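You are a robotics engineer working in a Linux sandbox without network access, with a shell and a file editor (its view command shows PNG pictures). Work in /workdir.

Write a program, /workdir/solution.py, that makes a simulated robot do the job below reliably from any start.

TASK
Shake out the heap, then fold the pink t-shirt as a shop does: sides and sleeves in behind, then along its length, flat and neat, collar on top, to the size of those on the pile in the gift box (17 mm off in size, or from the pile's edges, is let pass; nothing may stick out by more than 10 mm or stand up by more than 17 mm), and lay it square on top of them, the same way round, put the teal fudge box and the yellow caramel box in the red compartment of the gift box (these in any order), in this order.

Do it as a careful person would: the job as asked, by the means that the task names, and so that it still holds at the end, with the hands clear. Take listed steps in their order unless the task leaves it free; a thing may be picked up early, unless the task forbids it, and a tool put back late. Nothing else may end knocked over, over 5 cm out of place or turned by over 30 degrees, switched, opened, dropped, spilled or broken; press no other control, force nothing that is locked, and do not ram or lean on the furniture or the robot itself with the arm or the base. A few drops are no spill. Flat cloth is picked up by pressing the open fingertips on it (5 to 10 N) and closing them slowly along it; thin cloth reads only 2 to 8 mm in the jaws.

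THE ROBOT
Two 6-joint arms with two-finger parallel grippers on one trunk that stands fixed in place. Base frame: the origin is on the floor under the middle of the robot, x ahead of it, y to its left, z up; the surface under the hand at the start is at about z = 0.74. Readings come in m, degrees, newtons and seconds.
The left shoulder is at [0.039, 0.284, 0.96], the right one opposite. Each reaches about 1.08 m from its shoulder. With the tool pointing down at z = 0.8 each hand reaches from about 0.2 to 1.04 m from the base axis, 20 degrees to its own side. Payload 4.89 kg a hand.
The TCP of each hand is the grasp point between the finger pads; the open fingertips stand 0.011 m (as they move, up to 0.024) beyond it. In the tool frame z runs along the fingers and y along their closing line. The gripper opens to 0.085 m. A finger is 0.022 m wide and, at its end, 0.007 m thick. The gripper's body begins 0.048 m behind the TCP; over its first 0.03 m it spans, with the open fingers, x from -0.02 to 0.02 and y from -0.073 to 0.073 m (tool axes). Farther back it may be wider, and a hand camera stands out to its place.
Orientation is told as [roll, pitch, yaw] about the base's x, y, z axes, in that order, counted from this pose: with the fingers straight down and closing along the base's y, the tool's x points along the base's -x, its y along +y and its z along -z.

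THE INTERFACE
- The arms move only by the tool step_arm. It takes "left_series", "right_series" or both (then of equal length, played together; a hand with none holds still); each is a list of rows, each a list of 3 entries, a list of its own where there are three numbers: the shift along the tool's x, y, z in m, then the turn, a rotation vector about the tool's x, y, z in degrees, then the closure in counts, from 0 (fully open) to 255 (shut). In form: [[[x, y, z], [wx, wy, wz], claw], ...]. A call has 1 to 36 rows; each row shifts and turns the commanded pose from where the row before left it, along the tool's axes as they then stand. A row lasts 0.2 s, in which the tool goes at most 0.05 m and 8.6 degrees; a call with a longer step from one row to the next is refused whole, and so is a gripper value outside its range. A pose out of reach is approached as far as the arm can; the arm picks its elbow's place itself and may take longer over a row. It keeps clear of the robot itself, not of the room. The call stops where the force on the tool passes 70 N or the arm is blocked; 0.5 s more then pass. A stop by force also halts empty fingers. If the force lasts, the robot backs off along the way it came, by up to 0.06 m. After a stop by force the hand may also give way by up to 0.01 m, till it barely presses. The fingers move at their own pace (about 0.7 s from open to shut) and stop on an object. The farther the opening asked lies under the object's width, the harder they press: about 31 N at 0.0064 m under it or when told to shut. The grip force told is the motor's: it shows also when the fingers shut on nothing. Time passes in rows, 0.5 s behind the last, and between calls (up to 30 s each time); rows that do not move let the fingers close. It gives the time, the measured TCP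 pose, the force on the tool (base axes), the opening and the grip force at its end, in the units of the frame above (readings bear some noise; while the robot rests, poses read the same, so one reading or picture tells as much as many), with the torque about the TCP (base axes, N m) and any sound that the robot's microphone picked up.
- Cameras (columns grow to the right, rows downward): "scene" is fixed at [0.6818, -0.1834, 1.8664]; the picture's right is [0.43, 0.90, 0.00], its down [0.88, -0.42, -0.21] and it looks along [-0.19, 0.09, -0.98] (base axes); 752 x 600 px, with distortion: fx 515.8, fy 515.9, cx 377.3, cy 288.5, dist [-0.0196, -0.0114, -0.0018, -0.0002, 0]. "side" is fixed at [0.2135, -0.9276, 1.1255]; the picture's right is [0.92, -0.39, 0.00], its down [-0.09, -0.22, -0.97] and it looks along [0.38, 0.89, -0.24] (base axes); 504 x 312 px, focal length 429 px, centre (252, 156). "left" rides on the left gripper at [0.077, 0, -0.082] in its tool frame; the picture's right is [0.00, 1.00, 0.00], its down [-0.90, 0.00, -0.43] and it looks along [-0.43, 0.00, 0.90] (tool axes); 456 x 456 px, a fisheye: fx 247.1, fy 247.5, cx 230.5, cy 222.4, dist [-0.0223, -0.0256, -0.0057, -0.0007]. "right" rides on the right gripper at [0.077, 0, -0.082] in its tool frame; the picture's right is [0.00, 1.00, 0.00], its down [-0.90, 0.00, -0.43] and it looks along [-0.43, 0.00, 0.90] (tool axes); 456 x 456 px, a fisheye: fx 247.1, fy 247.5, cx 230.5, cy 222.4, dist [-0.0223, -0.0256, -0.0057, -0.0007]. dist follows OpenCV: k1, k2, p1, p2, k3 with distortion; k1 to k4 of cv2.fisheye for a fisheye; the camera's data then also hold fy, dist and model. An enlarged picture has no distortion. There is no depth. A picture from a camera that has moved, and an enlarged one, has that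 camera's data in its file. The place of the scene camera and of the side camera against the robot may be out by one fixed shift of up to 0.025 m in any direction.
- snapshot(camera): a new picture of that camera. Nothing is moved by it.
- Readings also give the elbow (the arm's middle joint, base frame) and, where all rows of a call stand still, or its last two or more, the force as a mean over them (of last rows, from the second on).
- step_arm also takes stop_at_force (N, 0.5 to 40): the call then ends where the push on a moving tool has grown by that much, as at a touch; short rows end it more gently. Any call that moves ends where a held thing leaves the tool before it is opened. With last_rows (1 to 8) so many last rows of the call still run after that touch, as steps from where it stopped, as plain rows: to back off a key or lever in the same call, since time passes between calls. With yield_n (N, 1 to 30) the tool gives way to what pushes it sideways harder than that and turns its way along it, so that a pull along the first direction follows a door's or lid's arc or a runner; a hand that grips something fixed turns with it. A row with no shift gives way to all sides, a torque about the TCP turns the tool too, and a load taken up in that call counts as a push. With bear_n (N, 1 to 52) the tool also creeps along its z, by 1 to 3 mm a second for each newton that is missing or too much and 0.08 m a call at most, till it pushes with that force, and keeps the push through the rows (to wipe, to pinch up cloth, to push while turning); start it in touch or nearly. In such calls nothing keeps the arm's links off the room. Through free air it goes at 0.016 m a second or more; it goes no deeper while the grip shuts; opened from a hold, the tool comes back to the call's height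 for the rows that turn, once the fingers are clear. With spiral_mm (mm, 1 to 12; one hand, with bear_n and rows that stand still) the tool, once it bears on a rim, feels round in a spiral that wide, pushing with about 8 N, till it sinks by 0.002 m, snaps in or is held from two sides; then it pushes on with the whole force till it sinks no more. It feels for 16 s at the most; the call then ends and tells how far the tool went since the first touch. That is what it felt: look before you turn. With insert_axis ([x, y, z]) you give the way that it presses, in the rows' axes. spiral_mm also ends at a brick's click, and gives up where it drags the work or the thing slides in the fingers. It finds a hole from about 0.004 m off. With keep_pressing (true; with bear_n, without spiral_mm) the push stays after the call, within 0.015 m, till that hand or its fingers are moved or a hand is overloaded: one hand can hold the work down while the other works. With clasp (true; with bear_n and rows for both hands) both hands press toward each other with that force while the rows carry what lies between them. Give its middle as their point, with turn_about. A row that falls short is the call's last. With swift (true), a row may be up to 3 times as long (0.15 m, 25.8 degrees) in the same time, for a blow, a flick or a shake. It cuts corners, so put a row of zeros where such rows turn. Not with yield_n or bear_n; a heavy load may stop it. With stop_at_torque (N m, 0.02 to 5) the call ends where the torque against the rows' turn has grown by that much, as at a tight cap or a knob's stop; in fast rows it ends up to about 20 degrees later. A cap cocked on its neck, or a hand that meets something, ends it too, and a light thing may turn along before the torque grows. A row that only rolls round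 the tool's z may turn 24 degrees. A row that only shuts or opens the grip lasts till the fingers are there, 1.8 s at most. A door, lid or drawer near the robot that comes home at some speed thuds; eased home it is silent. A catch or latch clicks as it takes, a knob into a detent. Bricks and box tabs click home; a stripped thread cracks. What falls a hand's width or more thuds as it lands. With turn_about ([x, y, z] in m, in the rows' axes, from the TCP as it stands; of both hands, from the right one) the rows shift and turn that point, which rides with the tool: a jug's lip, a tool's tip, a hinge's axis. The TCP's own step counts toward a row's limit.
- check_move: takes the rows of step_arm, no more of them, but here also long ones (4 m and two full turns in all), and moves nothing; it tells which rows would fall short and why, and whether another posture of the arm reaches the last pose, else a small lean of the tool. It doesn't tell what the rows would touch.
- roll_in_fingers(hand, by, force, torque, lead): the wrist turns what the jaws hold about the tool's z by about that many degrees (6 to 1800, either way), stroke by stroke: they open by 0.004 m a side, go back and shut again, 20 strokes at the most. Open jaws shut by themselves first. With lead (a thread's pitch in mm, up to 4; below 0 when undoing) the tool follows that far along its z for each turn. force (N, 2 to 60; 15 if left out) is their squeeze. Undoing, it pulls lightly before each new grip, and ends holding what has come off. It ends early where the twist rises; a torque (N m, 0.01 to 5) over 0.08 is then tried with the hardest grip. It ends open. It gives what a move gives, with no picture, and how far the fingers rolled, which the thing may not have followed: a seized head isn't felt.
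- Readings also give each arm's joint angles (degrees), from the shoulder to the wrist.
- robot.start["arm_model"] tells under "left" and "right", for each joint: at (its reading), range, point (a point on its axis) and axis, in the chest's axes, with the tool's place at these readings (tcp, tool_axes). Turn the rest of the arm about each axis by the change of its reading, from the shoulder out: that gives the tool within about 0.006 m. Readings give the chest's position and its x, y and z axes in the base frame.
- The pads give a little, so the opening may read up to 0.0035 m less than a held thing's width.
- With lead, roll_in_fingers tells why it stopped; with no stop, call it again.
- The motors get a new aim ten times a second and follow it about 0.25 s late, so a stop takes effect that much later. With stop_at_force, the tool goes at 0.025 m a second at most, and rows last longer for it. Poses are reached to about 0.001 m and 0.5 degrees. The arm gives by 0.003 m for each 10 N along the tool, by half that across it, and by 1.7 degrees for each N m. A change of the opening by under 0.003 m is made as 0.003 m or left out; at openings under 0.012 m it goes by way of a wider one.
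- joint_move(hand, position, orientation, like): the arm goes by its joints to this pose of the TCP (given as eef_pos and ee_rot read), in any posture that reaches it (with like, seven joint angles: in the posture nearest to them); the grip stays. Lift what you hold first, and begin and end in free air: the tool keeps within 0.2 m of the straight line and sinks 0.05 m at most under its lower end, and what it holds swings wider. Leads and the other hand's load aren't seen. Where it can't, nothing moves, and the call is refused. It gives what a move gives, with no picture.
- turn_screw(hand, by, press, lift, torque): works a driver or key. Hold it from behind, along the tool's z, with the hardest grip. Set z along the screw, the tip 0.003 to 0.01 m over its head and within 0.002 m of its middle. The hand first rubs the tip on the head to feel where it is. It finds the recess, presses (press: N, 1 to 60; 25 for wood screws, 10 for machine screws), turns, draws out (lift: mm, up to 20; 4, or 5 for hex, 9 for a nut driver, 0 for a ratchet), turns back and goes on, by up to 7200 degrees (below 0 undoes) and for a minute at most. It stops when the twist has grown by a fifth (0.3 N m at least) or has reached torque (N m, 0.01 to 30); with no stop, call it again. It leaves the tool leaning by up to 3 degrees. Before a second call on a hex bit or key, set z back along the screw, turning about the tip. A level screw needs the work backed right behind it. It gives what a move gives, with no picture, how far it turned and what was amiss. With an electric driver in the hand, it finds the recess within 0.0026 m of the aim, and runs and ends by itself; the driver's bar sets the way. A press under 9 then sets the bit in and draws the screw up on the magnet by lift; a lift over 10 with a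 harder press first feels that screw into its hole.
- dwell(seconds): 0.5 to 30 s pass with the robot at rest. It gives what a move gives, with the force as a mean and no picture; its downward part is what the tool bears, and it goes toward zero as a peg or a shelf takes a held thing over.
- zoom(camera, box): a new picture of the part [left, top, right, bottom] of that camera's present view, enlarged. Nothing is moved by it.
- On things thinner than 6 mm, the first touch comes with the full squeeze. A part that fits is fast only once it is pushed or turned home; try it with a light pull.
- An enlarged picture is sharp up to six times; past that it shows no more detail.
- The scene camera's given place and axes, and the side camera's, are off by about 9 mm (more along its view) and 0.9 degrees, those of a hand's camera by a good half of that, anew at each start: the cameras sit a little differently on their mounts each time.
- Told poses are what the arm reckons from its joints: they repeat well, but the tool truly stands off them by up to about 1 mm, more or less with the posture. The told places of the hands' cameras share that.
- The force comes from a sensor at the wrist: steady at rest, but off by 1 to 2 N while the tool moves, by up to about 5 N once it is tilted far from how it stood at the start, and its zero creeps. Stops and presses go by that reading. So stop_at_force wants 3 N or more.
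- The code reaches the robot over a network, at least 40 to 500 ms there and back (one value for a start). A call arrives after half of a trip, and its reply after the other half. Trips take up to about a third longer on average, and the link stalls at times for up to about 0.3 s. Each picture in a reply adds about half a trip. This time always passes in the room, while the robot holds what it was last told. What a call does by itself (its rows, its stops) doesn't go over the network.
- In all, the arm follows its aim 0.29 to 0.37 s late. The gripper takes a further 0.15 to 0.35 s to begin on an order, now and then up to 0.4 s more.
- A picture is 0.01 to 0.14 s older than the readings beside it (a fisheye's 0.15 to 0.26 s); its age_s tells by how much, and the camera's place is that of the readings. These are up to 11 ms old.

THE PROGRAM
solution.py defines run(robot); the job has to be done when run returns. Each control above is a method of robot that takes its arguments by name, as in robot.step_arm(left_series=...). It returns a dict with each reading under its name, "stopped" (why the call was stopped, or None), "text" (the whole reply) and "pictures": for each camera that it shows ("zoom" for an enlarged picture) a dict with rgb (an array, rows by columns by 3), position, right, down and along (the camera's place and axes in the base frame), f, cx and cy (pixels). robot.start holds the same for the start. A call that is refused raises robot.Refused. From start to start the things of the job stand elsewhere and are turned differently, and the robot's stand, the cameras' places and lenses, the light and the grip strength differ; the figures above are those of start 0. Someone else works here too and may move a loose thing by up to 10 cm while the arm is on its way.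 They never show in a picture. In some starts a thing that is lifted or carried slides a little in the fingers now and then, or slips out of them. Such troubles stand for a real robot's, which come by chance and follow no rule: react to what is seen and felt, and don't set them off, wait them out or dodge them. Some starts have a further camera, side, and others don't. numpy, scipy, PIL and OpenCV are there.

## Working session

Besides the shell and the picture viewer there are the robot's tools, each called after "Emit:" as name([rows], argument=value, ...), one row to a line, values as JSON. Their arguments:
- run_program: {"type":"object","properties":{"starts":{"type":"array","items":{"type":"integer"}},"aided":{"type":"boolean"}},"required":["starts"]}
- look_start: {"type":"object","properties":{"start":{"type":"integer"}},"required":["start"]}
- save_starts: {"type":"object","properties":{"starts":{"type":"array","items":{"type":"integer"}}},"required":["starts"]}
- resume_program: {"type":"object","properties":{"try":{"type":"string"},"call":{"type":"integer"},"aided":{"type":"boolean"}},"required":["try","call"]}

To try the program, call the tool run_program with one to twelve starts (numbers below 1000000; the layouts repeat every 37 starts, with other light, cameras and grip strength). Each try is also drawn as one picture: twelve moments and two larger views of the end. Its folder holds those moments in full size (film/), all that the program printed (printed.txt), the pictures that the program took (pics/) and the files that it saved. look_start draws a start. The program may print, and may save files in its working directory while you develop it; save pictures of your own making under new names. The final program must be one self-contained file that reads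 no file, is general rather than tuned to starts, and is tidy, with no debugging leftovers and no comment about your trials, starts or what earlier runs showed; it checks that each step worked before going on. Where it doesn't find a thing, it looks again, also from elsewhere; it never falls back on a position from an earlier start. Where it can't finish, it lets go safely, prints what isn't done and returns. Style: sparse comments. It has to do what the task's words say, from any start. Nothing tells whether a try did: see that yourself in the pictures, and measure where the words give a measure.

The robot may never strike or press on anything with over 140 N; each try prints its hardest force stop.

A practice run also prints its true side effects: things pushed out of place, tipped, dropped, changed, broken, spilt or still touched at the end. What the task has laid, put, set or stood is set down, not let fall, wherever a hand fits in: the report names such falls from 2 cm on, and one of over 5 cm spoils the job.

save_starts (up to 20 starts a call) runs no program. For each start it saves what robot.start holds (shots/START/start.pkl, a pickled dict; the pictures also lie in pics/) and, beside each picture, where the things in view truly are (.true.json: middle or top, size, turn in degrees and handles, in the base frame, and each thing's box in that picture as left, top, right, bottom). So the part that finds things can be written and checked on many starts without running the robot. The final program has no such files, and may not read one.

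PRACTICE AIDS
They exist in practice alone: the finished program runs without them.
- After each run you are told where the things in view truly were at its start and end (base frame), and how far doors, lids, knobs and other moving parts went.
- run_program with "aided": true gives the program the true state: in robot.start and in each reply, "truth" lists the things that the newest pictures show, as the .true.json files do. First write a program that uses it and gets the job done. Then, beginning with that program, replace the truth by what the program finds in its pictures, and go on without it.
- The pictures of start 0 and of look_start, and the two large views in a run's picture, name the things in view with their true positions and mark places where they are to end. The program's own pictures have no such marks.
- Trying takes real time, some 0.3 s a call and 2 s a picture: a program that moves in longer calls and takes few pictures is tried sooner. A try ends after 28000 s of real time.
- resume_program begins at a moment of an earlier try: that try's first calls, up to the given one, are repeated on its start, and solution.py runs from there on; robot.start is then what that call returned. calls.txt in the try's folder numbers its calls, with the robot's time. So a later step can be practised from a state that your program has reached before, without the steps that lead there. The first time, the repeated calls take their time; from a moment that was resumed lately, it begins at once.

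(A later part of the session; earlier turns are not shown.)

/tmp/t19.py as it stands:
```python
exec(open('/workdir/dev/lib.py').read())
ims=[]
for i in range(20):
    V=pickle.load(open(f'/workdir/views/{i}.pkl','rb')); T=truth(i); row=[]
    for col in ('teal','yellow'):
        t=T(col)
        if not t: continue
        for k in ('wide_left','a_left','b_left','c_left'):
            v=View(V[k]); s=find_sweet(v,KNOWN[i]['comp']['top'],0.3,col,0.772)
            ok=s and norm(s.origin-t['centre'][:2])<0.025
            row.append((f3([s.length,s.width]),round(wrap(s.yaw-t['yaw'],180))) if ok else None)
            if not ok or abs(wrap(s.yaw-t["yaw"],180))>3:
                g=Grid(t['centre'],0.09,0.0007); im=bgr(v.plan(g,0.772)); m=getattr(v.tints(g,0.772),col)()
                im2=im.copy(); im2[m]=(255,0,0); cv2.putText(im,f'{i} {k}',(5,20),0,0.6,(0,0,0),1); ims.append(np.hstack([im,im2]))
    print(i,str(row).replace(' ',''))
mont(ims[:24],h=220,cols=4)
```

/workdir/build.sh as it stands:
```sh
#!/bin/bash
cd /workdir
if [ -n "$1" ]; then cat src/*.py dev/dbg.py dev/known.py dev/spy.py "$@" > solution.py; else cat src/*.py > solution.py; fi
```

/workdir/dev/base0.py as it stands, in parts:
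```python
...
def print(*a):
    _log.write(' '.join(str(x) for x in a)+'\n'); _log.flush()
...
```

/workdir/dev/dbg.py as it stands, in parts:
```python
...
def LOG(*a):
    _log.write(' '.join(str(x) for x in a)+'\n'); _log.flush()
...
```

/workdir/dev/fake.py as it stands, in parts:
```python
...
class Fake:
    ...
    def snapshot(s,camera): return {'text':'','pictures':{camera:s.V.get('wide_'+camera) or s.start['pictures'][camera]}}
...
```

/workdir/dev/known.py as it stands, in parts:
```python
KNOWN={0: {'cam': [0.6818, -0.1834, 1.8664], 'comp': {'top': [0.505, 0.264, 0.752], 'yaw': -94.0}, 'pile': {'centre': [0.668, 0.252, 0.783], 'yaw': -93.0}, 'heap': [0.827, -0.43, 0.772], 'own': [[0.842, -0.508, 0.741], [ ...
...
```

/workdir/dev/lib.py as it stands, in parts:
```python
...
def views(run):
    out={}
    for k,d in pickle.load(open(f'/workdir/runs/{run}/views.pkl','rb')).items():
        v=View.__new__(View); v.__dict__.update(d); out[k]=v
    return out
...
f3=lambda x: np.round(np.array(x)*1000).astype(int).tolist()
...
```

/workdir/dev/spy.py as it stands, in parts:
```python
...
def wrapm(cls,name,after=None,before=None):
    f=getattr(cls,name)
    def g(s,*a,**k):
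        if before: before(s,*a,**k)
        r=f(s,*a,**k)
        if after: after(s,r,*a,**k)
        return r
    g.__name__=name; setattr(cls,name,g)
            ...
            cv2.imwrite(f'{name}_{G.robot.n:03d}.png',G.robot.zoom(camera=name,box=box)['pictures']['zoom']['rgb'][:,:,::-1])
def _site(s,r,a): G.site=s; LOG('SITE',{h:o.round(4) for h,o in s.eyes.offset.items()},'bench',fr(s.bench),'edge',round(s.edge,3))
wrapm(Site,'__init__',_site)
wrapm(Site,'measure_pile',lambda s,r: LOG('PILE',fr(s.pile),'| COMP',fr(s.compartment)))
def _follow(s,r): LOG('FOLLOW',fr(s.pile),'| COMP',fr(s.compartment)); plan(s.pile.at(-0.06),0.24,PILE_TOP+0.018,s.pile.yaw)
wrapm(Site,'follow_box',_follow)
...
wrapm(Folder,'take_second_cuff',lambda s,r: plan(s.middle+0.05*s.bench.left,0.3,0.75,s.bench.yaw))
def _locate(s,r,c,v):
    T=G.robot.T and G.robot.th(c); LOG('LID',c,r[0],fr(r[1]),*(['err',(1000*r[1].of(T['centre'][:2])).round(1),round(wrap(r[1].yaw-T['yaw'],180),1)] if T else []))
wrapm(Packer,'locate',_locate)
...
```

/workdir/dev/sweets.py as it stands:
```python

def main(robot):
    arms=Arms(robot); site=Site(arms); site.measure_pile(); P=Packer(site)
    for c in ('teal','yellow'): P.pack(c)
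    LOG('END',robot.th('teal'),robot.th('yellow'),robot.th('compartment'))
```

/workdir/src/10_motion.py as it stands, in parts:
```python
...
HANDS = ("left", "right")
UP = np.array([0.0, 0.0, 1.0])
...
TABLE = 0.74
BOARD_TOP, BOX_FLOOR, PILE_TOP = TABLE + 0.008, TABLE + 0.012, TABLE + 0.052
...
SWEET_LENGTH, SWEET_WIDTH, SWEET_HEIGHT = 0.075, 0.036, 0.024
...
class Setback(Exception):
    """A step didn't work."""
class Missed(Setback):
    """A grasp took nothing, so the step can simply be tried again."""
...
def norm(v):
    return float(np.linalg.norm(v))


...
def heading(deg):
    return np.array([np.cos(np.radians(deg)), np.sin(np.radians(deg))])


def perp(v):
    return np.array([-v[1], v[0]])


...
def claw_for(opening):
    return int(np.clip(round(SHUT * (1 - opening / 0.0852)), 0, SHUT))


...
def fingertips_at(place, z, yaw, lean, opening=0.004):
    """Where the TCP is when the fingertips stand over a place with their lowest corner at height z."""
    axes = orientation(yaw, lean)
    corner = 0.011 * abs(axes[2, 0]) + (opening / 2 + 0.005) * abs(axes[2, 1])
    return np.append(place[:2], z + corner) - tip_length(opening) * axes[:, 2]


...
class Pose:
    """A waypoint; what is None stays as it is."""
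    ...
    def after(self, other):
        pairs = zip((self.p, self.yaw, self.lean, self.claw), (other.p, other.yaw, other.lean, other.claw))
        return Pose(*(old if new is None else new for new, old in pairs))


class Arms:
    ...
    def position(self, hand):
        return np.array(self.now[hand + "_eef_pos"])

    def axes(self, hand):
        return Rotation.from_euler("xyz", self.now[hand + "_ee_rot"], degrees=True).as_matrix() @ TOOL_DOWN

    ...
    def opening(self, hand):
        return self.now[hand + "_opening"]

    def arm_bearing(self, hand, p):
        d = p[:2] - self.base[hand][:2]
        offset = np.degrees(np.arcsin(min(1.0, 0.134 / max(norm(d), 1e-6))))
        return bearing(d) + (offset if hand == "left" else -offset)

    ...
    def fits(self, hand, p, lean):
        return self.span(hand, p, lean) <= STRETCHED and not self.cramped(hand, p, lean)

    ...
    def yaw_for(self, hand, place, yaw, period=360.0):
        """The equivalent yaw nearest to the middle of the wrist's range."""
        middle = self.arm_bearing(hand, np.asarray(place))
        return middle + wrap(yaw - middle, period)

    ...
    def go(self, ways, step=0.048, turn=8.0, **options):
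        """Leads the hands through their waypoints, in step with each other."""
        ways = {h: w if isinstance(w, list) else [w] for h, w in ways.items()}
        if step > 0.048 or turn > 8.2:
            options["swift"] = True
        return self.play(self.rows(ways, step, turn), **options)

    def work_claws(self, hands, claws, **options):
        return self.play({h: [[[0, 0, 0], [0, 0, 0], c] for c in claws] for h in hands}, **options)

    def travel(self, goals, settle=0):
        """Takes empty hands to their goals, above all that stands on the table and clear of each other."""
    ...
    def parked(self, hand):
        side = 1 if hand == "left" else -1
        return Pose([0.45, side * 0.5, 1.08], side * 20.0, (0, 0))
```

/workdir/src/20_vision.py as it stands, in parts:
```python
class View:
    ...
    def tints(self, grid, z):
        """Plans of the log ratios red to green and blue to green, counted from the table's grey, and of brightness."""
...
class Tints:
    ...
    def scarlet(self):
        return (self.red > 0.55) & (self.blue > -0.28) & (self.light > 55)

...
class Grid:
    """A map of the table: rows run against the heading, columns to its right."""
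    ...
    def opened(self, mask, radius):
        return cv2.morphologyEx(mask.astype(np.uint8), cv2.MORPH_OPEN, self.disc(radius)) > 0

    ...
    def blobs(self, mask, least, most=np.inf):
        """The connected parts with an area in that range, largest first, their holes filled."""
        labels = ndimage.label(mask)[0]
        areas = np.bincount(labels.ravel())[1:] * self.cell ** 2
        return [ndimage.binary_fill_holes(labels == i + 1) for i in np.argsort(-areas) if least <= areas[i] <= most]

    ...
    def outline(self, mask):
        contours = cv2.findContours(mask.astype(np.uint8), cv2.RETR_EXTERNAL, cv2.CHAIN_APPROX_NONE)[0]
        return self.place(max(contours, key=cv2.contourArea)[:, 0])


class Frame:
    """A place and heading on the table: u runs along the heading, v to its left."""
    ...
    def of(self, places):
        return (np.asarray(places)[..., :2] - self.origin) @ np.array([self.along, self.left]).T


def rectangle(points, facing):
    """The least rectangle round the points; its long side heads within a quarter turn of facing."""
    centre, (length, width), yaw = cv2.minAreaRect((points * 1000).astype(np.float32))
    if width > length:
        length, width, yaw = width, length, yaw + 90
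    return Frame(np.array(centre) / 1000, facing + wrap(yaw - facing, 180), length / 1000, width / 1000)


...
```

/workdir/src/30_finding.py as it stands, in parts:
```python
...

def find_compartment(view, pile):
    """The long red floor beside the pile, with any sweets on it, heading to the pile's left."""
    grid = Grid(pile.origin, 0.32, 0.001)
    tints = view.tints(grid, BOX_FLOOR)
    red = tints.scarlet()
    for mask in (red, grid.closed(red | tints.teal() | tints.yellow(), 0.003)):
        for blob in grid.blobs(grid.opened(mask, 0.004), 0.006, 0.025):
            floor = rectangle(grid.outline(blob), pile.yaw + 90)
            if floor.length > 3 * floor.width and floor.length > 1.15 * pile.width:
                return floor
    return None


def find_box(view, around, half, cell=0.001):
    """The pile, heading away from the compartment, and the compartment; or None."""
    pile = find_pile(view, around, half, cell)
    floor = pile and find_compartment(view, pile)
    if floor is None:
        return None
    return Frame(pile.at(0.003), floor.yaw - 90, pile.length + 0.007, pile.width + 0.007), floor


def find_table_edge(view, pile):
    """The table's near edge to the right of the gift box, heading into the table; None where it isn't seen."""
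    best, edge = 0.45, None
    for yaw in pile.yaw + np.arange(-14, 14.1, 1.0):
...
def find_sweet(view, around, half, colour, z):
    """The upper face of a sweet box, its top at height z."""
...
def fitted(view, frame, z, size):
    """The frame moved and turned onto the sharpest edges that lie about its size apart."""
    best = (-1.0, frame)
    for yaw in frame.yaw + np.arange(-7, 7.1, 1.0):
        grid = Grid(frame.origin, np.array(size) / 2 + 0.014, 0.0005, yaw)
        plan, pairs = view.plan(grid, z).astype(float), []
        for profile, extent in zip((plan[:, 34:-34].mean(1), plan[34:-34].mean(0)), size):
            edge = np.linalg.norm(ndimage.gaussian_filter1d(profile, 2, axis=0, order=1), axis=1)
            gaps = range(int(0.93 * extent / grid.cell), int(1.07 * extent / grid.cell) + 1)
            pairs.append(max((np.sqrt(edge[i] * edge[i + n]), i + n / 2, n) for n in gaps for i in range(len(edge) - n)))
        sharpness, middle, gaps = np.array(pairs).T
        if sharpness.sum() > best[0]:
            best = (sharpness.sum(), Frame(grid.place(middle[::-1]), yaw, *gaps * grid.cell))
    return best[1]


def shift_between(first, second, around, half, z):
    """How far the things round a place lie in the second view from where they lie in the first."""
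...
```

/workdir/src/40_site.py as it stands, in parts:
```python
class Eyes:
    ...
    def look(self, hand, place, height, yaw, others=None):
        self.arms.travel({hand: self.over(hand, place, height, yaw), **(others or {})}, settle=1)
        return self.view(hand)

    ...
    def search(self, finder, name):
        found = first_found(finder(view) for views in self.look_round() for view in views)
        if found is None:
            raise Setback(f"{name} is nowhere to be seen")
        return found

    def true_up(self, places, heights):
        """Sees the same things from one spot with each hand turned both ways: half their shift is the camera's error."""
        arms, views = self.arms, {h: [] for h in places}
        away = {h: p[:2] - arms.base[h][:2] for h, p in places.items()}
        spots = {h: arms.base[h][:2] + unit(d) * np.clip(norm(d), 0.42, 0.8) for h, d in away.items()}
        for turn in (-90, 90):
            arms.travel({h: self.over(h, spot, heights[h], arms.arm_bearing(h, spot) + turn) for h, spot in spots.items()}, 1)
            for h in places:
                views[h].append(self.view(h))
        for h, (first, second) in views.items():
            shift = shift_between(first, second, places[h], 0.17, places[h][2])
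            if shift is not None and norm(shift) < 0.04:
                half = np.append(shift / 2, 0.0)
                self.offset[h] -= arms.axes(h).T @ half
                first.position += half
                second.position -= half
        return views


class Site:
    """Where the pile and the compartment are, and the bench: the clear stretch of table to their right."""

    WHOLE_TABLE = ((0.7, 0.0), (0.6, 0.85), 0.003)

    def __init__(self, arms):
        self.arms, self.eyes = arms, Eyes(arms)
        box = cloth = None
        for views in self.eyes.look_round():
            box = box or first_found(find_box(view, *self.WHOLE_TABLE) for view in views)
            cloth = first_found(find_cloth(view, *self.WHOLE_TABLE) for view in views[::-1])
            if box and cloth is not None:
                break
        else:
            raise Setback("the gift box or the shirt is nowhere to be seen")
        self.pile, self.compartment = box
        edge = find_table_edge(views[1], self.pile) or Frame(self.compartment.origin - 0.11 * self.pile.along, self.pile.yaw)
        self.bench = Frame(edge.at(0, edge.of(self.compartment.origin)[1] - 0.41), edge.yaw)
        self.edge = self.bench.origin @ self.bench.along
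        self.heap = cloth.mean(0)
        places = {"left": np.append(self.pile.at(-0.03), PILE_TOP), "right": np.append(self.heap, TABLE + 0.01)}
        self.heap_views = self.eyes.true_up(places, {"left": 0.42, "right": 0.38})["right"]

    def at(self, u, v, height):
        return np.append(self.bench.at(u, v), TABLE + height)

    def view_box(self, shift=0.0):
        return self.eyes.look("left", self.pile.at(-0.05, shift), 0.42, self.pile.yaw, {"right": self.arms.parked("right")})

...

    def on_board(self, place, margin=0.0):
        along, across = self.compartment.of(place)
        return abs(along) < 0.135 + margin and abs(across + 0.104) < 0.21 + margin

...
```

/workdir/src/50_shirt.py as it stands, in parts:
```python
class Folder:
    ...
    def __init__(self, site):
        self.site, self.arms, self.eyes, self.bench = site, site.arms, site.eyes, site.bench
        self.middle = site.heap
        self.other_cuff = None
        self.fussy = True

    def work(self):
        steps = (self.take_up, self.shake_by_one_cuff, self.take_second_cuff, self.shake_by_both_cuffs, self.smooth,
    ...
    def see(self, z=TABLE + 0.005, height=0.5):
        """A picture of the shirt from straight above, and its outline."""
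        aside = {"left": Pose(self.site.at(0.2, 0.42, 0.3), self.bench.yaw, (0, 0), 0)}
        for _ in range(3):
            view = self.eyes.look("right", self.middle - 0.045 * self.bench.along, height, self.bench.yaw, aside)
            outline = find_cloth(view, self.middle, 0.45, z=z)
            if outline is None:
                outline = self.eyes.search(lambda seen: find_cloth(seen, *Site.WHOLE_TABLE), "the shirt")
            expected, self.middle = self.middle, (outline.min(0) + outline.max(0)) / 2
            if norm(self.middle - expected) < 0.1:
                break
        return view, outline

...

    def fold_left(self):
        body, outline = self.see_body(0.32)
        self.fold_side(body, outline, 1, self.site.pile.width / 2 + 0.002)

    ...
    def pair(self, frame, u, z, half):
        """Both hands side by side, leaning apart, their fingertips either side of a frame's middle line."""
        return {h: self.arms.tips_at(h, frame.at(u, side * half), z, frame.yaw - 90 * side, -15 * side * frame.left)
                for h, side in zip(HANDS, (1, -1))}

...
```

```bash
cd /workdir && grep -v '^\[\|^     ' runs/017_start14/log.txt | cut -c1-260
```

```text
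    T [[0.676, -0.498, 0.741], [0.65, -0.43, 0.741], [0.736, -0.35, 0.741], [0.591, -0.494, 0.741]] [0.654, -0.335, 0.745] 0.21 0.851
L -45 0.28 ['ok', 'ok', 'ok']
L -45 0.26 ["meet the robot's body; 0.042 m and 0.0 degrees; ", "meet the robot's body; 0.042 m and 0.0 degrees; ", "meet the robot's body; 0.042 m and 0.0 degrees; "]
L -45 0.24 ["meet the robot's body; 0.068 m and 0.0 degrees; ", "meet the robot's body; 0.068 m and 0.0 degrees; ", "meet the robot's body; 0.068 m and 0.0 degrees; "]
L -45 0.22 ["meet the robot's body; 0.087 m and 0.0 degrees; ", "meet the robot's body; 0.13 m and 0.0 degrees; a", "meet the robot's body; 0.087 m and 0.0 degrees; "]
L -45 0.2 ["meet the robot's body; 0.02 m and 9.0 degrees; n", "meet the robot's body; 0.026 m and 0.0 degrees; ", "meet the robot's body; 0.016 m and 5.0 degrees; "]
L -25 0.28 ['ok', 'ok', 'ok']
L -25 0.26 ["meet the robot's body; 0.04 m and 0.0 degrees; n", "meet the robot's body; 0.04 m and 0.0 degrees; n", "meet the robot's body; 0.04 m and 0.0 degrees; n"]
L -25 0.24 ["meet the robot's body; 0.066 m and 0.0 degrees; ", "meet the robot's body; 0.066 m and 0.0 degrees; ", "meet the robot's body; 0.066 m and 0.0 degrees; "]
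L -25 0.22 ["meet the robot's body; 0.086 m and 0.0 degrees; ", "meet the robot's body; 0.126 m and 0.0 degrees; ", "meet the robot's body; 0.086 m and 0.0 degrees; "]
L -25 0.2 ["meet the robot's body; 0.014 m and 7.0 degrees; ", "meet the robot's body; 0.017 m and 0.0 degrees; ", "meet the robot's body; 0.1 m and 0.0 degrees; an"]
PARK (0.36, 0.42, 1.08) [0.36   0.4201 1.08  ] [-26.6, -31.8, 0.0, 121.7, 89.9, 89.9, -0.2]
   R (0.27, 0.24) 0 meet the other arm; 0.007 m and 1.0 degrees; ano 31
   R (0.265, 0.289) 64 meet the other arm; 0.028 m and 2.0 degrees; ano 40
   R (0.26, 0.33) 0 meet the other arm; 0.057 m and 6.0 degrees; ano 12
   R (0.26, 0.33) 90 meet the other arm; 0.046 m and 6.0 degrees; ano 27
PARK (0.4, 0.42, 1.25) [0.4008 0.42   1.2501] [-23.2, -21.3, 0.0, 90.9, 69.6, 90.0, 0.2]
   R (0.27, 0.24) 0 meet the other arm; 0.004 m and 1.0 degrees; ano 34
   R (0.265, 0.289) 64 meet the other arm; 0.014 m and 1.0 degrees; ano 47
   R (0.26, 0.33) 0 meet the other arm; 0.048 m and 5.0 degrees; ano 18
   R (0.26, 0.33) 90 meet the other arm; 0.031 m and 4.0 degrees; ano 26
PARK (0.33, 0.36, 1.2) [0.3298 0.3606 1.1997] [-16.4, -32.8, 0.0, 104.3, 71.6, 90.2, 0.0]
   R (0.27, 0.24) 0 meet the other arm; 0.107 m and 0.0 degrees; ano 42
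   R (0.265, 0.289) 64 ok 62
   R (0.26, 0.33) 0 meet the other arm; 0.015 m and 2.0 degrees; ano 30
   R (0.26, 0.33) 90 ok 44
PARK (0.06, 0.75, 1.08) [0.0601 0.7502 1.0791] [-113.9, -26.5, 0.0, 119.3, 92.7, 90.0, -0.2]
   R (0.27, 0.24) 0 ok 69
   R (0.265, 0.289) 64 ok 26
   R (0.26, 0.33) 0 meet the other arm; 0.042 m and 4.0 degrees; ano -4
   R (0.26, 0.33) 90 meet the other arm; 0.042 m and 5.0 degrees; ano -4
PARK (0.55, 0.42, 1.3) [0.5509 0.42   1.2997] [-15.7, 2.0, 0.0, 64.4, 66.1, 90.2, 0.3]
   R (0.27, 0.24) 0 meet the other arm; 0.1 m and 0.0 degrees; anoth 43
   R (0.265, 0.289) 64 ok 42
   R (0.26, 0.33) 0 meet the other arm; 0.034 m and 4.0 degrees; ano 21
   R (0.26, 0.33) 90 ok 21
```

```bash
cd /workdir && python3 - <<'E'
p='/workdir/src/30_finding.py'; s=open(p).read()
a=s.index('def find_compartment'); b=s.index('def find_box')
s=s[:a]+'''def find_compartment(view, pile):
    """The long red floor beside the pile, heading to the pile's left."""
    grid = Grid(pile.origin, 0.3, 0.001)
    for blob in grid.blobs(grid.opened(view.tints(grid, BOX_FLOOR).scarlet(), 0.004), 0.006, 0.025):
        floor = rectangle(grid.outline(blob), pile.yaw + 90)
        if floor.length > 3 * floor.width and floor.length > 0.8 * pile.width:
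            return floor
    return None


def refind_compartment(view, floor):
    """The red floor near where it was, though sweets may cover part of it."""
    grid = Grid(floor.origin, (0.27, 0.18), 0.001, floor.yaw)
    red = grid.opened(view.tints(grid, BOX_FLOOR).scarlet(), 0.002)
    size = np.array([floor.length, floor.width])
    cover = ndimage.uniform_filter(red.astype(float), (size / grid.cell).astype(int))
    if cover.max() < 0.25:
        return None
    peak = Frame(grid.place(np.unravel_index(cover.argmax(), cover.shape)[::-1]), floor.yaw)
    points = grid.place(np.argwhere(red)[:, ::-1])
    found = rectangle(points[(np.abs(peak.of(points)) < size / 2 + (0.03, 0.012)).all(1)], floor.yaw)
    return found if np.abs(size - (found.length, found.width)).max() < 0.014 else None


'''+s[b:]
s=s.replace('''            pairs.append(max((np.sqrt(edge[i] * edge[i + n]), i + n / 2, n) for n in gaps for i in range(len(edge) - n)))
''','''            pairs.append(max((min(edge[i], edge[i + n]) + 0.2 * (edge[i] + edge[i + n]), i + n / 2, n) for n in gaps
                             for i in range(len(edge) - n) if abs(2 * i + n + 1 - len(edge)) * grid.cell < 0.007))
''')
open(p,'w').write(s)
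p='/workdir/src/40_site.py'; s=open(p).read()
a=s.index('    def view_box'); b=s.index('    def on_board')
s=s[:a]+'''    def view_box(self, u, v):
        return self.eyes.look("left", self.pile.at(u, v), 0.42, self.pile.yaw, {"right": self.arms.parked("right")})

    def measure_pile(self):
        for v in (0.0, 0.0, 0.06):
            box = find_box(self.view_box(-0.05, v), self.pile.origin, 0.32)
            box = box or self.eyes.search(lambda view: find_box(view, *self.WHOLE_TABLE), "the pile")
            moved = norm(box[0].origin - self.pile.origin)
            self.pile, self.compartment = box
            if moved < 0.04:
                return

    def follow_box(self, u=-0.05):
        """Finds the box again by its compartment, now that the pile is covered; gives the picture."""
        for v in (0.0, 0.06, -0.06):
            view = self.view_box(u, v)
            floor = refind_compartment(view, self.compartment)
            if floor is not None:
                if norm(floor.origin - self.compartment.origin) > 0.006:
                    place = floor.at(*self.compartment.of(self.pile.origin))
                    self.pile, self.compartment = Frame(place, floor.yaw - 90, self.pile.length, self.pile.width), floor
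                return view
        raise Setback("the compartment is nowhere to be seen")

'''+s[b:]
open(p,'w').write(s)
p='/workdir/dev/spy.py'; s=open(p).read()
s=s.replace("def _follow(s,r):","def _follow(s,r,*a):"); s=s.replace("'err',(1000*r[1].of(T['centre'][:2]))","'err',(1000*r[1].of(T['centre'][:2]))")
open(p,'w').write(s)
E
cat > src/60_sweets.py <<'E'


class Packer:
    """Puts the sweet boxes in the compartment, one in each half."""

    def __init__(self, site):
        self.site, self.arms, self.eyes = site, site.arms, site.eyes
        self.packed = {}
        self.view = site.follow_box(-0.15)

    def footing(self, place):
        floor = self.site.compartment
        if (np.abs(floor.of(place)) < (floor.length / 2, floor.width / 2)).all():
            return BOX_FLOOR
        return BOARD_TOP if self.site.on_board(place) else TABLE

    def inside(self, lid):
        floor = self.site.compartment
        corners = floor.of([lid.at(u * lid.length / 2, v * lid.width / 2) for u in (1, -1) for v in (1, -1)])
        return (np.abs(corners) < (floor.length / 2 + 0.003, floor.width / 2 + 0.003)).all()

    def locate(self, colour):
        """Finds a sweet box, and measures it from straight above with the hand that is to take it."""
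        top = BOARD_TOP + SWEET_HEIGHT
        lid = find_sweet(self.view, self.site.compartment.origin, 0.3, colour, top)
        for turn in (0, 0, 40, -40):
            if lid is None:
                lid = self.eyes.search(lambda view: find_sweet(view, *Site.WHOLE_TABLE[:2], colour, top), f"the {colour} box")
            expected = lid.origin
            hand, other = HANDS[::1 if expected[1] > -0.1 else -1]
            view = self.eyes.look(hand, expected, 0.33, self.site.pile.yaw + turn, {other: self.arms.parked(other)})
            lid = find_sweet(view, expected, 0.2, colour, self.footing(expected) + SWEET_HEIGHT)
            if lid is not None and norm(lid.origin - expected) < 0.02:
                return hand, lid
        raise Missed(f"the {colour} box couldn't be measured")

    def grip_pose(self, place, yaw, tilt, height):
        lean = tilt * heading(yaw)
        return Pose(fingertips_at(place, self.footing(place) + height, yaw, lean, 0.08), yaw, lean)

    def choose_grip(self, hand, lid, place, yaw, turns, tilts):
        """The turn to the box, the two yaws and the least tilt about the closing line with which the arm moves it there."""
        arms = self.arms
        for tilt in tilts:
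            ways = [(turn, arms.yaw_for(hand, lid.origin, lid.yaw + turn)) for turn in turns]
            for turn, way in sorted(ways, key=lambda pair: abs(pair[1] - arms.arm_bearing(hand, lid.origin))):
                ends = (way, way if yaw is None else arms.yaw_for(hand, place, yaw))
                poses = [self.grip_pose(p, end, tilt, height) for p, end in zip((lid.origin, place), ends) for height in (0, 0.06)]
                if abs(way - arms.arm_bearing(hand, lid.origin)) < 150 and all(arms.fits(hand, q.p, q.lean) for q in poses):
                    return turn, ends, tilt
        return None

    def move(self, hand, lid, place, turn, yaws, tilt):
        """Takes a sweet box by its ends or its sides, and sets it down at a place."""
        arms = self.arms
        width = SWEET_LENGTH if turn % 180 else lid.width
        wide = claw_for(width + 0.014)
        high, low, down, up = (self.grip_pose(lid.origin, yaws[0], tilt, height) for height in (0.1, 0.031, 0.006, 0.055))
        arms.travel({hand: high.after(Pose(claw=wide))})
        held = arms.go({hand: low}) and arms.go({hand: down}, stop_at_force=5)
        if held:
            arms.work_claws([hand], [claw_for(width - 0.007)])
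            held = abs(arms.opening(hand) - width) < 0.006 and arms.now[hand + "_grasp_force"] > 5
        if held:
            over, low, down = (self.grip_pose(place, yaws[1], tilt, height) for height in (0.051, 0.031, 0.0))
            held = arms.go({hand: [up, over, low]})
            if arms.opening(hand) > width - 0.005:
                arms.go({hand: down}, stop_at_force=3)
        arms.work_claws([hand], [wide])
        arms.go({hand: Pose(arms.position(hand) - 0.07 * arms.axes(hand)[:, 2])})
        if not held:
            raise Missed("the fingers didn't keep hold of it")

    def pack(self, colour):
        site, misses = self.site, 0
        for _ in range(8):
            try:
                hand, lid = self.locate(colour)
                taken = [site.compartment.of(other.origin)[0] for other in self.packed.values()]
                side = -np.sign(taken[0]) if taken else np.sign(site.compartment.of(lid.origin)[0] + 1e-6)
                place = site.compartment.at(side * 0.056)
                grip = self.choose_grip(hand, lid, place, site.pile.yaw, (90, 270), (0, 4, -4, 8, 12, 16, 20, 25))
                if grip is None or misses == 2:
                    turns, misses = (0, 180) if misses == 2 else (0, 90, 180, 270), 0
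                    place = site.compartment.at(-0.22)
                    grip = self.choose_grip(hand, lid, place, None, turns, sorted(range(-30, 31, 5), key=abs))
                if grip is None:
                    raise Setback(f"the {colour} box is out of reach")
                self.move(hand, lid, place, *grip)
            except Missed:
                misses += 1
            self.view = site.follow_box(-0.15)
            lid = find_sweet(self.view, site.compartment.origin, 0.3, colour, BOX_FLOOR + SWEET_HEIGHT)
            if lid is not None and self.inside(lid):
                self.packed[colour] = lid
                return
        raise Setback(f"the {colour} box couldn't be put in")
E
python3 - <<'E'
p='/workdir/dev/spy.py'; s=open(p).read()
s=s.replace("def _locate(s,r,c,v):","wrapm(Packer,'move',before=lambda s,h,l,p,*a: LOG('MOVE',h,p.round(3),a))\ndef _locate(s,r,c):"); open(p,'w').write(s)
E
python3 /tmp/t19.py | head -20; cat > /tmp/t22.py <<'E'
exec(open('/workdir/dev/lib.py').read())
for i in (0,4,8,13,15,2,10,12,5,16,17):
    run=f'016_start{i}'; V=views(run); lines=open(f'/workdir/runs/{run}/log.txt').read(); out=[]
    for m in list(re.finditer(r"\[(\d+)\] snapshot.*\nLID teal \w+ \(([^,]*),([^)]*)\) yaw (\S+)",lines))[:2]:
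        l=find_sweet(V[int(m[1])],np.array([float(m[2]),float(m[3])]),0.2,'teal',0.772); out.append((f3(l.origin),f3([l.length,l.width])))
    m=re.search(r"COMP \(([^,]*),([^)]*)\) yaw (\S+) size (\S+) x (\S+)",lines); F=Frame([float(m[1]),float(m[2])],float(m[3]),float(m[4]),float(m[5]))
    fs=[refind_compartment(V[k],F) for k in sorted(V)[-3:]]
    print(i,out,f3(F.origin-KNOWN[i]['comp']['top'][:2]),f3([F.length,F.width]),[f and (f3(f.origin-F.origin),round(f.yaw-F.yaw,1),f3([f.length,f.width])) for f in fs])
E
python3 /tmp/t22.py
```

```text
0 [([74,36],1),([73,36],1),([72,33],-1),([73,35],1),([74,36],0),([72,38],-3),([75,38],-3),([74,36],0)]
1 [([74,36],1),([73,33],-3),([73,34],-4),([74,36],0),([74,36],0),([74,37],0),([74,37],-1),([74,36],0)]
2 [([74,38],1),([73,35],0),([74,36],0),([74,36],1),([76,38],0),([74,36],1),([74,36],0),([74,36],0)]
3 [([74,36],0),([75,33],-3),([74,33],-1),([74,36],0),([76,36],0),([74,38],-1),([76,37],-1),([76,36],0)]
4 [([74,35],-1),([74,33],-2),([73,33],-3),([74,36],0),([77,36],0),([79,36],-4),([76,36],-2),([76,36],-1)]
5 [([74,36],1),([74,33],-3),([74,33],-2),([74,36],0),([76,36],0),([76,36],0),([76,36],1),([75,36],0)]
6 [([76,36],0),([77,33],-1),([76,33],-1),([77,38],0),([76,37],0),([76,38],0),([78,38],-1),([77,37],0)]
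7 [([72,34],0),([71,36],1),([70,33],-5),([70,34],-1),([72,36],0),([71,35],-1),([72,36],-1),([72,35],-1)]
8 [([75,36],-1),([74,33],-3),([74,33],-1),([74,36],-1),([75,36],-2),([76,37],-2),([76,36],-2),([76,37],-2)]
9 [([74,35],1),([72,33],-1),([73,33],-2),([73,36],0),([76,36],-1),([76,36],0),([76,36],0),([75,36],0)]
10 [([70,35],0),([75,36],0),([73,36],0),([74,35],0),([75,36],-1),([74,36],0),([74,36],0),([74,36],0)]
11 [([73,35],0),([72,38],0),([72,36],0),([72,35],0),([75,34],0),([71,34],3),([73,34],-1),([74,36],0)]
12 [([74,38],3),([72,33],-1),([72,35],0),([73,36],0),([74,36],-1),([75,38],-1),([74,36],0),([74,36],0)]
13 [([74,36],1),([74,36],1),([74,36],0),([74,36],0),([74,36],2),([74,36],0),([74,36],0),([74,36],0)]
14 [([70,36],-3),([76,37],1),([77,38],1),([76,37],0),None,([79,38],-1),([78,38],-1),([76,38],-1)]
15 [([74,36],1),([74,33],-2),([73,33],1),([74,36],1),([74,36],1),([75,36],-1),([74,37],0),([75,36],1)]
16 [([76,36],-1),([76,36],0),([76,36],0),([76,36],1),([76,37],0),([76,36],0),([76,36],0),([76,36],0)]
17 [([72,34],0),([73,33],-4),([72,33],-2),([72,35],-1),([74,36],0),([72,36],-1),([72,36],-1),([72,35],0)]
18 [([74,35],0),([72,36],-1),([74,33],-3),([72,36],0),([74,36],0),([74,35],0),([74,36],0),([73,36],0)]
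19 [([74,36],0),([74,33],-3),([73,33],-2),([74,36],0),([75,36],0),([75,36],0),([74,36],1),([75,36],0)]
0 [([428, 329], [74, 36])] [-4, 0] [240, 51] [([0, 0], 0.0, [240, 49]), ([1, 1], 0.0, [240, 49]), ([0, 0], 0.0, [240, 49])]
4 [([378, 186], [74, 36])] [-2, -2] [242, 50] [([0, 1], -0.0, [241, 49]), ([0, 0], -0.0, [240, 49]), ([-1, 0], 0.0, [241, 49])]
8 [([463, 276], [75, 36])] [-3, 2] [243, 51] [([0, -1], -0.0, [243, 50]), ([-1, -1], 0.0, [242, 50]), ([0, 0], -0.0, [244, 50])]
13 [([289, 262], [80, 38]), ([288, 262], [80, 38])] [-4, -2] [242, 51] [([0, 0], 0.0, [241, 50]), ([5, 21], 0.0, [254, 58]), ([0, 0], 0.0, [242, 50])]
15 [([627, 320], [74, 36]), ([642, 347], [75, 36])] [-1, -2] [243, 51] [([0, 0], -0.0, [242, 50]), ([5, 0], -0.0, [241, 53]), ([0, 0], -0.0, [242, 51])]
2 [([902, 309], [73, 35])] [-1, -2] [239, 53] [([0, 0], 0.0, [239, 52]), ([1, 0], 0.0, [238, 50]), ([-1, 0], 0.0, [237, 52])]
10 [([842, 408], [73, 36])] [1, -2] [240, 54] [([0, 0], 0.0, [240, 53]), ([0, 1], 0.0, [239, 54]), ([0, 1], -0.0, [236, 53])]
12 [([269, 240], [75, 36]), ([270, 239], [75, 36])] [-3, -3] [240, 50] [([0, 2], -0.0, [237, 49]), ([0, 2], -0.0, [239, 49]), ([-1, 2], -0.0, [236, 49])]
5 [([335, 329], [73, 35])] [-4, 0] [242, 50] [([0, 0], 0.3, [241, 49]), ([0, 0], 0.5, [240, 50]), ([0, 0], 0.0, [239, 50])]
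16 [([312, 261], [72, 34])] [-6, -1] [245, 52] [([0, -1], -0.0, [245, 51]), ([0, -1], -0.4, [245, 51]), ([-1, 0], 0.0, [245, 50])]
17 [([473, 328], [72, 34])] [0, 1] [237, 50] [([0, 0], -0.0, [238, 49]), ([-1, 1], 0.0, [237, 49]), ([1, -2], -0.0, [237, 50])]
```

```bash
cd /workdir && python3 - <<'E'
p='/workdir/src/30_finding.py'; s=open(p).read()
s=s.replace("view.tints(grid, BOX_FLOOR).scarlet()","view.tints(grid, BOX_FLOOR + 0.012).scarlet()")
open(p,'w').write(s)
p='/workdir/src/40_site.py'; s=open(p).read()
s=s.replace('''        return views


class Site''','''        return views

    def true_height(self, hand, place, z, half, yaw, others):
        """Sees a flat thing from either side: its shift tells how far the camera's height is off."""
        first, second = (self.look(hand, place + side * 0.12 * perp(heading(yaw)), 0.42, yaw, others) for side in (1, -1))
        shift, base = shift_between(first, second, place, half, z), (second.position - first.position)[:2]
        if shift is not None and norm(base) > 0.1:
            error = (first.position[2] - z) * (1 / (1 - shift @ base / norm(base) ** 2) - 1)
            self.offset[hand] += self.arms.axes(hand).T @ (np.clip(error, -0.025, 0.025) * UP)


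class Site''')
s=s.replace('''{"left": 0.42, "right": 0.38})["right"]
''','''{"left": 0.42, "right": 0.38})["right"]
        self.eyes.true_height("left", self.pile.origin, PILE_TOP, 0.085, self.pile.yaw, {"right": arms.parked("right")})
''')
open(p,'w').write(s)
p='/workdir/src/50_shirt.py'; s=open(p).read()
s=s.replace('''        aside = {"left": Pose(self.site.at(0.2, 0.42, 0.3), self.bench.yaw, (0, 0), 0)}
''','')
s=s.replace("self.bench.yaw, aside)","self.bench.yaw, self.aside)")
s=s.replace('''        self.fussy = True
''','''        self.fussy = True
        self.aside = {"left": Pose(site.at(0.2, 0.42, 0.3), self.bench.yaw, (0, 0), 0)}
''')
s=s.replace('''    def fold_left(self):
''','''    def fold_left(self):
        self.eyes.true_height("right", self.middle, TABLE + 0.004, 0.3, self.bench.yaw, self.aside)
''')
open(p,'w').write(s)
p='/workdir/dev/spy.py'; s=open(p).read()
s=s.replace("def _site(s","wrapm(Eyes,'true_height',lambda s,r,h,*a: LOG('HEIGHT',h,s.offset[h].round(4)))\ndef _site(s"); open(p,'w').write(s)
E
./build.sh dev/sweets.py
```

```text
(no output)
```

Emit:
run_program(starts=[2,5,7,10,12,13,14,15], aided=true)

```text
start 2: the program ran to its end; ended at 62 s after 45 calls; force stops 0; side effects: none; picture: runs/018_start2/film.png
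truly, at the start (base frame, m): pink t-shirt middle [0.613, -0.433, 0.772], its own corners (two of the hem, then the upper outer ends) [[0.562, -0.493, 0.741], [0.606, -0.435, 0.741], [0.719, -0.466, 0.741], [0.52, -0.419, 0.741]], the middle of its top edge [0.688, -0.388, 0.745], 21% lying open; teal fudge box middle [0.905, 0.309, 0.76], turned -132.0 degrees; red compartment of the gift box top [0.923, 0.212, 0.752], turned -132.0 degrees; yellow caramel box middle [0.825, 0.22, 0.76], turned -132.0 degrees
truly, at the end (base frame, m): pink t-shirt middle [0.613, -0.433, 0.772], its own corners (two of the hem, then the upper outer ends) [[0.562, -0.493, 0.741], [0.606, -0.435, 0.741], [0.719, -0.466, 0.741], [0.52, -0.419, 0.741]], the middle of its top edge [0.688, -0.388, 0.745], 21% lying open; teal fudge box middle [0.958, 0.252, 0.764], turned -132.0 degrees; red compartment of the gift box top [0.923, 0.212, 0.752], turned -132.0 degrees; yellow caramel box middle [0.884, 0.167, 0.764], turned -132.0 degrees; folded white t-shirt middle [1.044, 0.103, 0.783], turned -131.0 degrees; present board middle [1.001, 0.143, 0.744], turned -132.0 degrees; brown gift box middle [1.025, 0.122, 0.762], turned -132.0 degrees; folded red t-shirt middle [1.053, 0.099, 0.762], turned -132.0 degrees

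start 5: the program ran to its end; ended at 103 s after 68 calls; force stops 0; side effects: none; picture: runs/018_start5/film.png
truly, at the start (base frame, m): pink t-shirt middle [0.696, -0.32, 0.772], its own corners (two of the hem, then the upper outer ends) [[0.73, -0.391, 0.741], [0.695, -0.327, 0.741], [0.769, -0.237, 0.741], [0.646, -0.399, 0.741]], the middle of its top edge [0.686, -0.234, 0.745], 21% lying open; teal fudge box middle [0.335, 0.329, 0.76], turned -97.0 degrees; red compartment of the gift box top [0.406, 0.26, 0.752], turned -97.0 degrees; yellow caramel box middle [0.32, 0.254, 0.76], turned -177.0 degrees; folded white t-shirt middle [0.567, 0.239, 0.783], turned -97.0 degrees; folded red t-shirt middle [0.573, 0.233, 0.762], turned -98.0 degrees; brown gift box middle [0.541, 0.243, 0.762], turned -97.0 degrees; present board middle [0.508, 0.247, 0.744], turned -97.0 degrees
truly, at the end (base frame, m): pink t-shirt middle [0.696, -0.32, 0.772], its own corners (two of the hem, then the upper outer ends) [[0.73, -0.391, 0.741], [0.695, -0.327, 0.741], [0.769, -0.237, 0.741], [0.646, -0.399, 0.741]], the middle of its top edge [0.686, -0.234, 0.745], 21% lying open; teal fudge box middle [0.414, 0.315, 0.764], turned -97.0 degrees; red compartment of the gift box top [0.408, 0.26, 0.752], turned -97.0 degrees; yellow caramel box middle [0.397, 0.205, 0.764], turned -97.0 degrees; folded white t-shirt middle [0.57, 0.239, 0.783], turned -97.0 degrees; folded red t-shirt middle [0.575, 0.233, 0.762], turned -97.0 degrees; brown gift box middle [0.543, 0.243, 0.762], turned -97.0 degrees; present board middle [0.508, 0.247, 0.744], turned -97.0 degrees

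start 7: the program ran to its end; ended at 54 s after 45 calls; force stops 0; side effects: none; picture: runs/018_start7/film.png
truly, at the start (base frame, m): pink t-shirt middle [0.742, -0.312, 0.772], its own corners (two of the hem, then the upper outer ends) [[0.726, -0.389, 0.741], [0.737, -0.317, 0.741], [0.85, -0.29, 0.741], [0.653, -0.345, 0.741]], the middle of its top edge [0.785, -0.237, 0.745], 21% lying open; teal fudge box middle [0.383, 0.39, 0.76], turned -93.0 degrees; red compartment of the gift box top [0.459, 0.327, 0.752], turned -93.0 degrees; yellow caramel box middle [0.378, 0.27, 0.76], turned -93.0 degrees; folded white t-shirt middle [0.622, 0.318, 0.783], turned -92.0 degrees; folded red t-shirt middle [0.628, 0.317, 0.762], turned -93.0 degrees; brown gift box middle [0.595, 0.321, 0.762], turned -93.0 degrees; present board middle [0.562, 0.322, 0.744], turned -93.0 degrees
truly, at the end (base frame, m): pink t-shirt middle [0.742, -0.312, 0.772], its own corners (two of the hem, then the upper outer ends) [[0.726, -0.389, 0.741], [0.737, -0.317, 0.741], [0.85, -0.29, 0.741], [0.653, -0.345, 0.741]], the middle of its top edge [0.785, -0.237, 0.745], 21% lying open; teal fudge box middle [0.46, 0.382, 0.764], turned -93.0 degrees; red compartment of the gift box top [0.459, 0.327, 0.752], turned -93.0 degrees; yellow caramel box middle [0.454, 0.269, 0.764], turned -93.0 degrees; folded white t-shirt middle [0.622, 0.318, 0.783], turned -92.0 degrees; folded red t-shirt middle [0.628, 0.317, 0.762], turned -93.0 degrees; brown gift box middle [0.595, 0.321, 0.762], turned -93.0 degrees; present board middle [0.562, 0.322, 0.744], turned -93.0 degrees

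start 10: the program ran to its end; ended at 56 s after 41 calls; force stops 0; side effects: none; picture: runs/018_start10/film.png
truly, at the start (base frame, m): pink t-shirt middle [0.557, -0.312, 0.772], its own corners (two of the hem, then the upper outer ends) [[0.517, -0.381, 0.741], [0.55, -0.316, 0.741], [0.666, -0.326, 0.741], [0.462, -0.315, 0.741]], the middle of its top edge [0.622, -0.255, 0.745], 21% lying open; teal fudge box middle [0.841, 0.407, 0.76], turned 8.0 degrees; red compartment of the gift box top [0.848, 0.286, 0.752], turned -132.0 degrees; yellow caramel box middle [0.749, 0.293, 0.76], turned -132.0 degrees
truly, at the end (base frame, m): pink t-shirt middle [0.557, -0.312, 0.772], its own corners (two of the hem, then the upper outer ends) [[0.517, -0.381, 0.741], [0.55, -0.316, 0.741], [0.666, -0.326, 0.741], [0.462, -0.315, 0.741]], the middle of its top edge [0.622, -0.255, 0.745], 21% lying open; teal fudge box middle [0.886, 0.326, 0.764], turned -132.0 degrees; red compartment of the gift box top [0.848, 0.286, 0.752], turned -132.0 degrees; yellow caramel box middle [0.81, 0.243, 0.764], turned -131.0 degrees; folded white t-shirt middle [0.969, 0.176, 0.783], turned -131.0 degrees; brown gift box middle [0.949, 0.195, 0.762], turned -132.0 degrees; folded red t-shirt middle [0.977, 0.172, 0.762], turned -132.0 degrees; present board middle [0.925, 0.217, 0.744], turned -132.0 degrees

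start 12: the program ran to its end; ended at 58 s after 41 calls; force stops 0; side effects: none; picture: runs/018_start12/film.png
truly, at the start (base frame, m): pink t-shirt middle [0.575, -0.413, 0.772], its own corners (two of the hem, then the upper outer ends) [[0.554, -0.49, 0.741], [0.57, -0.418, 0.741], [0.684, -0.397, 0.741], [0.485, -0.441, 0.741]], the middle of its top edge [0.623, -0.341, 0.745], 21% lying open; teal fudge box middle [0.271, 0.239, 0.76], turned -88.0 degrees; red compartment of the gift box top [0.351, 0.181, 0.752], turned -88.0 degrees; yellow caramel box middle [0.264, 0.135, 0.76], turned 62.0 degrees; folded white t-shirt middle [0.514, 0.184, 0.783], turned -88.0 degrees; folded red t-shirt middle [0.522, 0.186, 0.762], turned -89.0 degrees; brown gift box middle [0.487, 0.185, 0.762], turned -88.0 degrees; present board middle [0.454, 0.184, 0.744], turned -88.0 degrees
truly, at the end (base frame, m): pink t-shirt middle [0.575, -0.413, 0.772], its own corners (two of the hem, then the upper outer ends) [[0.554, -0.49, 0.741], [0.57, -0.418, 0.741], [0.684, -0.397, 0.741], [0.485, -0.441, 0.741]], the middle of its top edge [0.623, -0.341, 0.745], 21% lying open; teal fudge box middle [0.349, 0.235, 0.764], turned -88.0 degrees; red compartment of the gift box top [0.351, 0.181, 0.752], turned -88.0 degrees; yellow caramel box middle [0.351, 0.123, 0.764], turned 92.0 degrees; folded white t-shirt middle [0.514, 0.184, 0.783], turned -88.0 degrees; folded red t-shirt middle [0.522, 0.186, 0.762], turned -89.0 degrees; brown gift box middle [0.487, 0.185, 0.762], turned -88.0 degrees; present board middle [0.454, 0.184, 0.744], turned -88.0 degrees

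start 13: the program ran to its end; ended at 71 s after 41 calls; force stops 0; side effects: none; picture: runs/018_start13/film.png
truly, at the start (base frame, m): pink t-shirt middle [0.647, -0.37, 0.772], its own corners (two of the hem, then the upper outer ends) [[0.657, -0.448, 0.741], [0.644, -0.377, 0.741], [0.743, -0.314, 0.741], [0.574, -0.429, 0.741]], the middle of its top edge [0.665, -0.285, 0.745], 20% lying open; teal fudge box middle [0.289, 0.261, 0.76], turned 96.0 degrees; red compartment of the gift box top [0.359, 0.208, 0.752], turned -99.0 degrees; yellow caramel box middle [0.267, 0.14, 0.76], turned -80.0 degrees; folded white t-shirt middle [0.52, 0.182, 0.783], turned -98.0 degrees; folded red t-shirt middle [0.526, 0.175, 0.762], turned -99.0 degrees; brown gift box middle [0.494, 0.187, 0.762], turned -99.0 degrees; present board middle [0.462, 0.192, 0.744], turned -99.0 degrees
truly, at the end (base frame, m): pink t-shirt middle [0.647, -0.37, 0.772], its own corners (two of the hem, then the upper outer ends) [[0.657, -0.448, 0.741], [0.644, -0.377, 0.741], [0.743, -0.314, 0.741], [0.574, -0.429, 0.741]], the middle of its top edge [0.665, -0.285, 0.745], 20% lying open; teal fudge box middle [0.366, 0.262, 0.764], turned 82.0 degrees; red compartment of the gift box top [0.359, 0.208, 0.752], turned -99.0 degrees; yellow caramel box middle [0.351, 0.15, 0.764], turned -99.0 degrees; folded white t-shirt middle [0.52, 0.182, 0.783], turned -98.0 degrees; folded red t-shirt middle [0.526, 0.175, 0.762], turned -99.0 degrees; brown gift box middle [0.494, 0.187, 0.762], turned -99.0 degrees; present board middle [0.462, 0.192, 0.744], turned -99.0 degrees

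start 14: the program ran to its end; ended at 112 s after 89 calls; force stops 0; side effects: none; picture: runs/018_start14/film.png
truly, at the start (base frame, m): pink t-shirt middle [0.652, -0.422, 0.772], its own corners (two of the hem, then the upper outer ends) [[0.676, -0.498, 0.741], [0.65, -0.43, 0.741], [0.736, -0.35, 0.741], [0.591, -0.494, 0.741]], the middle of its top edge [0.654, -0.335, 0.745], 21% lying open; teal fudge box middle [0.265, 0.289, 0.76], turned -26.0 degrees; red compartment of the gift box top [0.351, 0.235, 0.752], turned -94.0 degrees; yellow caramel box middle [0.258, 0.193, 0.76], turned 6.0 degrees; folded white t-shirt middle [0.513, 0.222, 0.783], turned -94.0 degrees; folded red t-shirt middle [0.519, 0.219, 0.762], turned -94.0 degrees; brown gift box middle [0.487, 0.225, 0.762], turned -94.0 degrees; present board middle [0.454, 0.228, 0.744], turned -94.0 degrees
truly, at the end (base frame, m): pink t-shirt middle [0.652, -0.422, 0.772], its own corners (two of the hem, then the upper outer ends) [[0.676, -0.498, 0.741], [0.65, -0.43, 0.741], [0.736, -0.35, 0.741], [0.591, -0.494, 0.741]], the middle of its top edge [0.654, -0.335, 0.745], 21% lying open; teal fudge box middle [0.265, 0.289, 0.76], turned -26.0 degrees; red compartment of the gift box top [0.351, 0.235, 0.752], turned -94.0 degrees; yellow caramel box middle [0.258, 0.193, 0.76], turned 6.0 degrees; folded white t-shirt middle [0.513, 0.222, 0.783], turned -94.0 degrees; folded red t-shirt middle [0.519, 0.219, 0.762], turned -94.0 degrees; brown gift box middle [0.487, 0.225, 0.762], turned -94.0 degrees; present board middle [0.454, 0.228, 0.744], turned -94.0 degrees

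start 15: the program ran to its end; ended at 53 s after 41 calls; force stops 0; side effects: none; picture: runs/018_start15/film.png
truly, at the start (base frame, m): pink t-shirt middle [0.993, -0.368, 0.772], its own corners (two of the hem, then the upper outer ends) [[0.976, -0.445, 0.741], [0.988, -0.373, 0.741], [1.101, -0.347, 0.741], [0.904, -0.4, 0.741]], the middle of its top edge [1.037, -0.293, 0.745], 21% lying open; teal fudge box middle [0.626, 0.322, 0.76], turned -94.0 degrees; red compartment of the gift box top [0.701, 0.257, 0.752], turned -94.0 degrees; yellow caramel box middle [0.618, 0.202, 0.76], turned -94.0 degrees; present board middle [0.804, 0.25, 0.744], turned -94.0 degrees; folded white t-shirt middle [0.863, 0.245, 0.783], turned -93.0 degrees; brown gift box middle [0.836, 0.248, 0.762], turned -94.0 degrees; folded red t-shirt middle [0.869, 0.243, 0.762], turned -94.0 degrees
truly, at the end (base frame, m): pink t-shirt middle [0.993, -0.368, 0.772], its own corners (two of the hem, then the upper outer ends) [[0.976, -0.445, 0.741], [0.988, -0.373, 0.741], [1.101, -0.347, 0.741], [0.904, -0.4, 0.741]], the middle of its top edge [1.037, -0.293, 0.745], 21% lying open; teal fudge box middle [0.703, 0.312, 0.764], turned -93.0 degrees; red compartment of the gift box top [0.701, 0.257, 0.752], turned -94.0 degrees; yellow caramel box middle [0.698, 0.199, 0.764], turned -94.0 degrees; folded white t-shirt middle [0.863, 0.245, 0.783], turned -93.0 degrees; folded red t-shirt middle [0.869, 0.243, 0.762], turned -94.0 degrees; brown gift box middle [0.836, 0.248, 0.762], turned -94.0 degrees; present board middle [0.804, 0.25, 0.744], turned -94.0 degrees
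```

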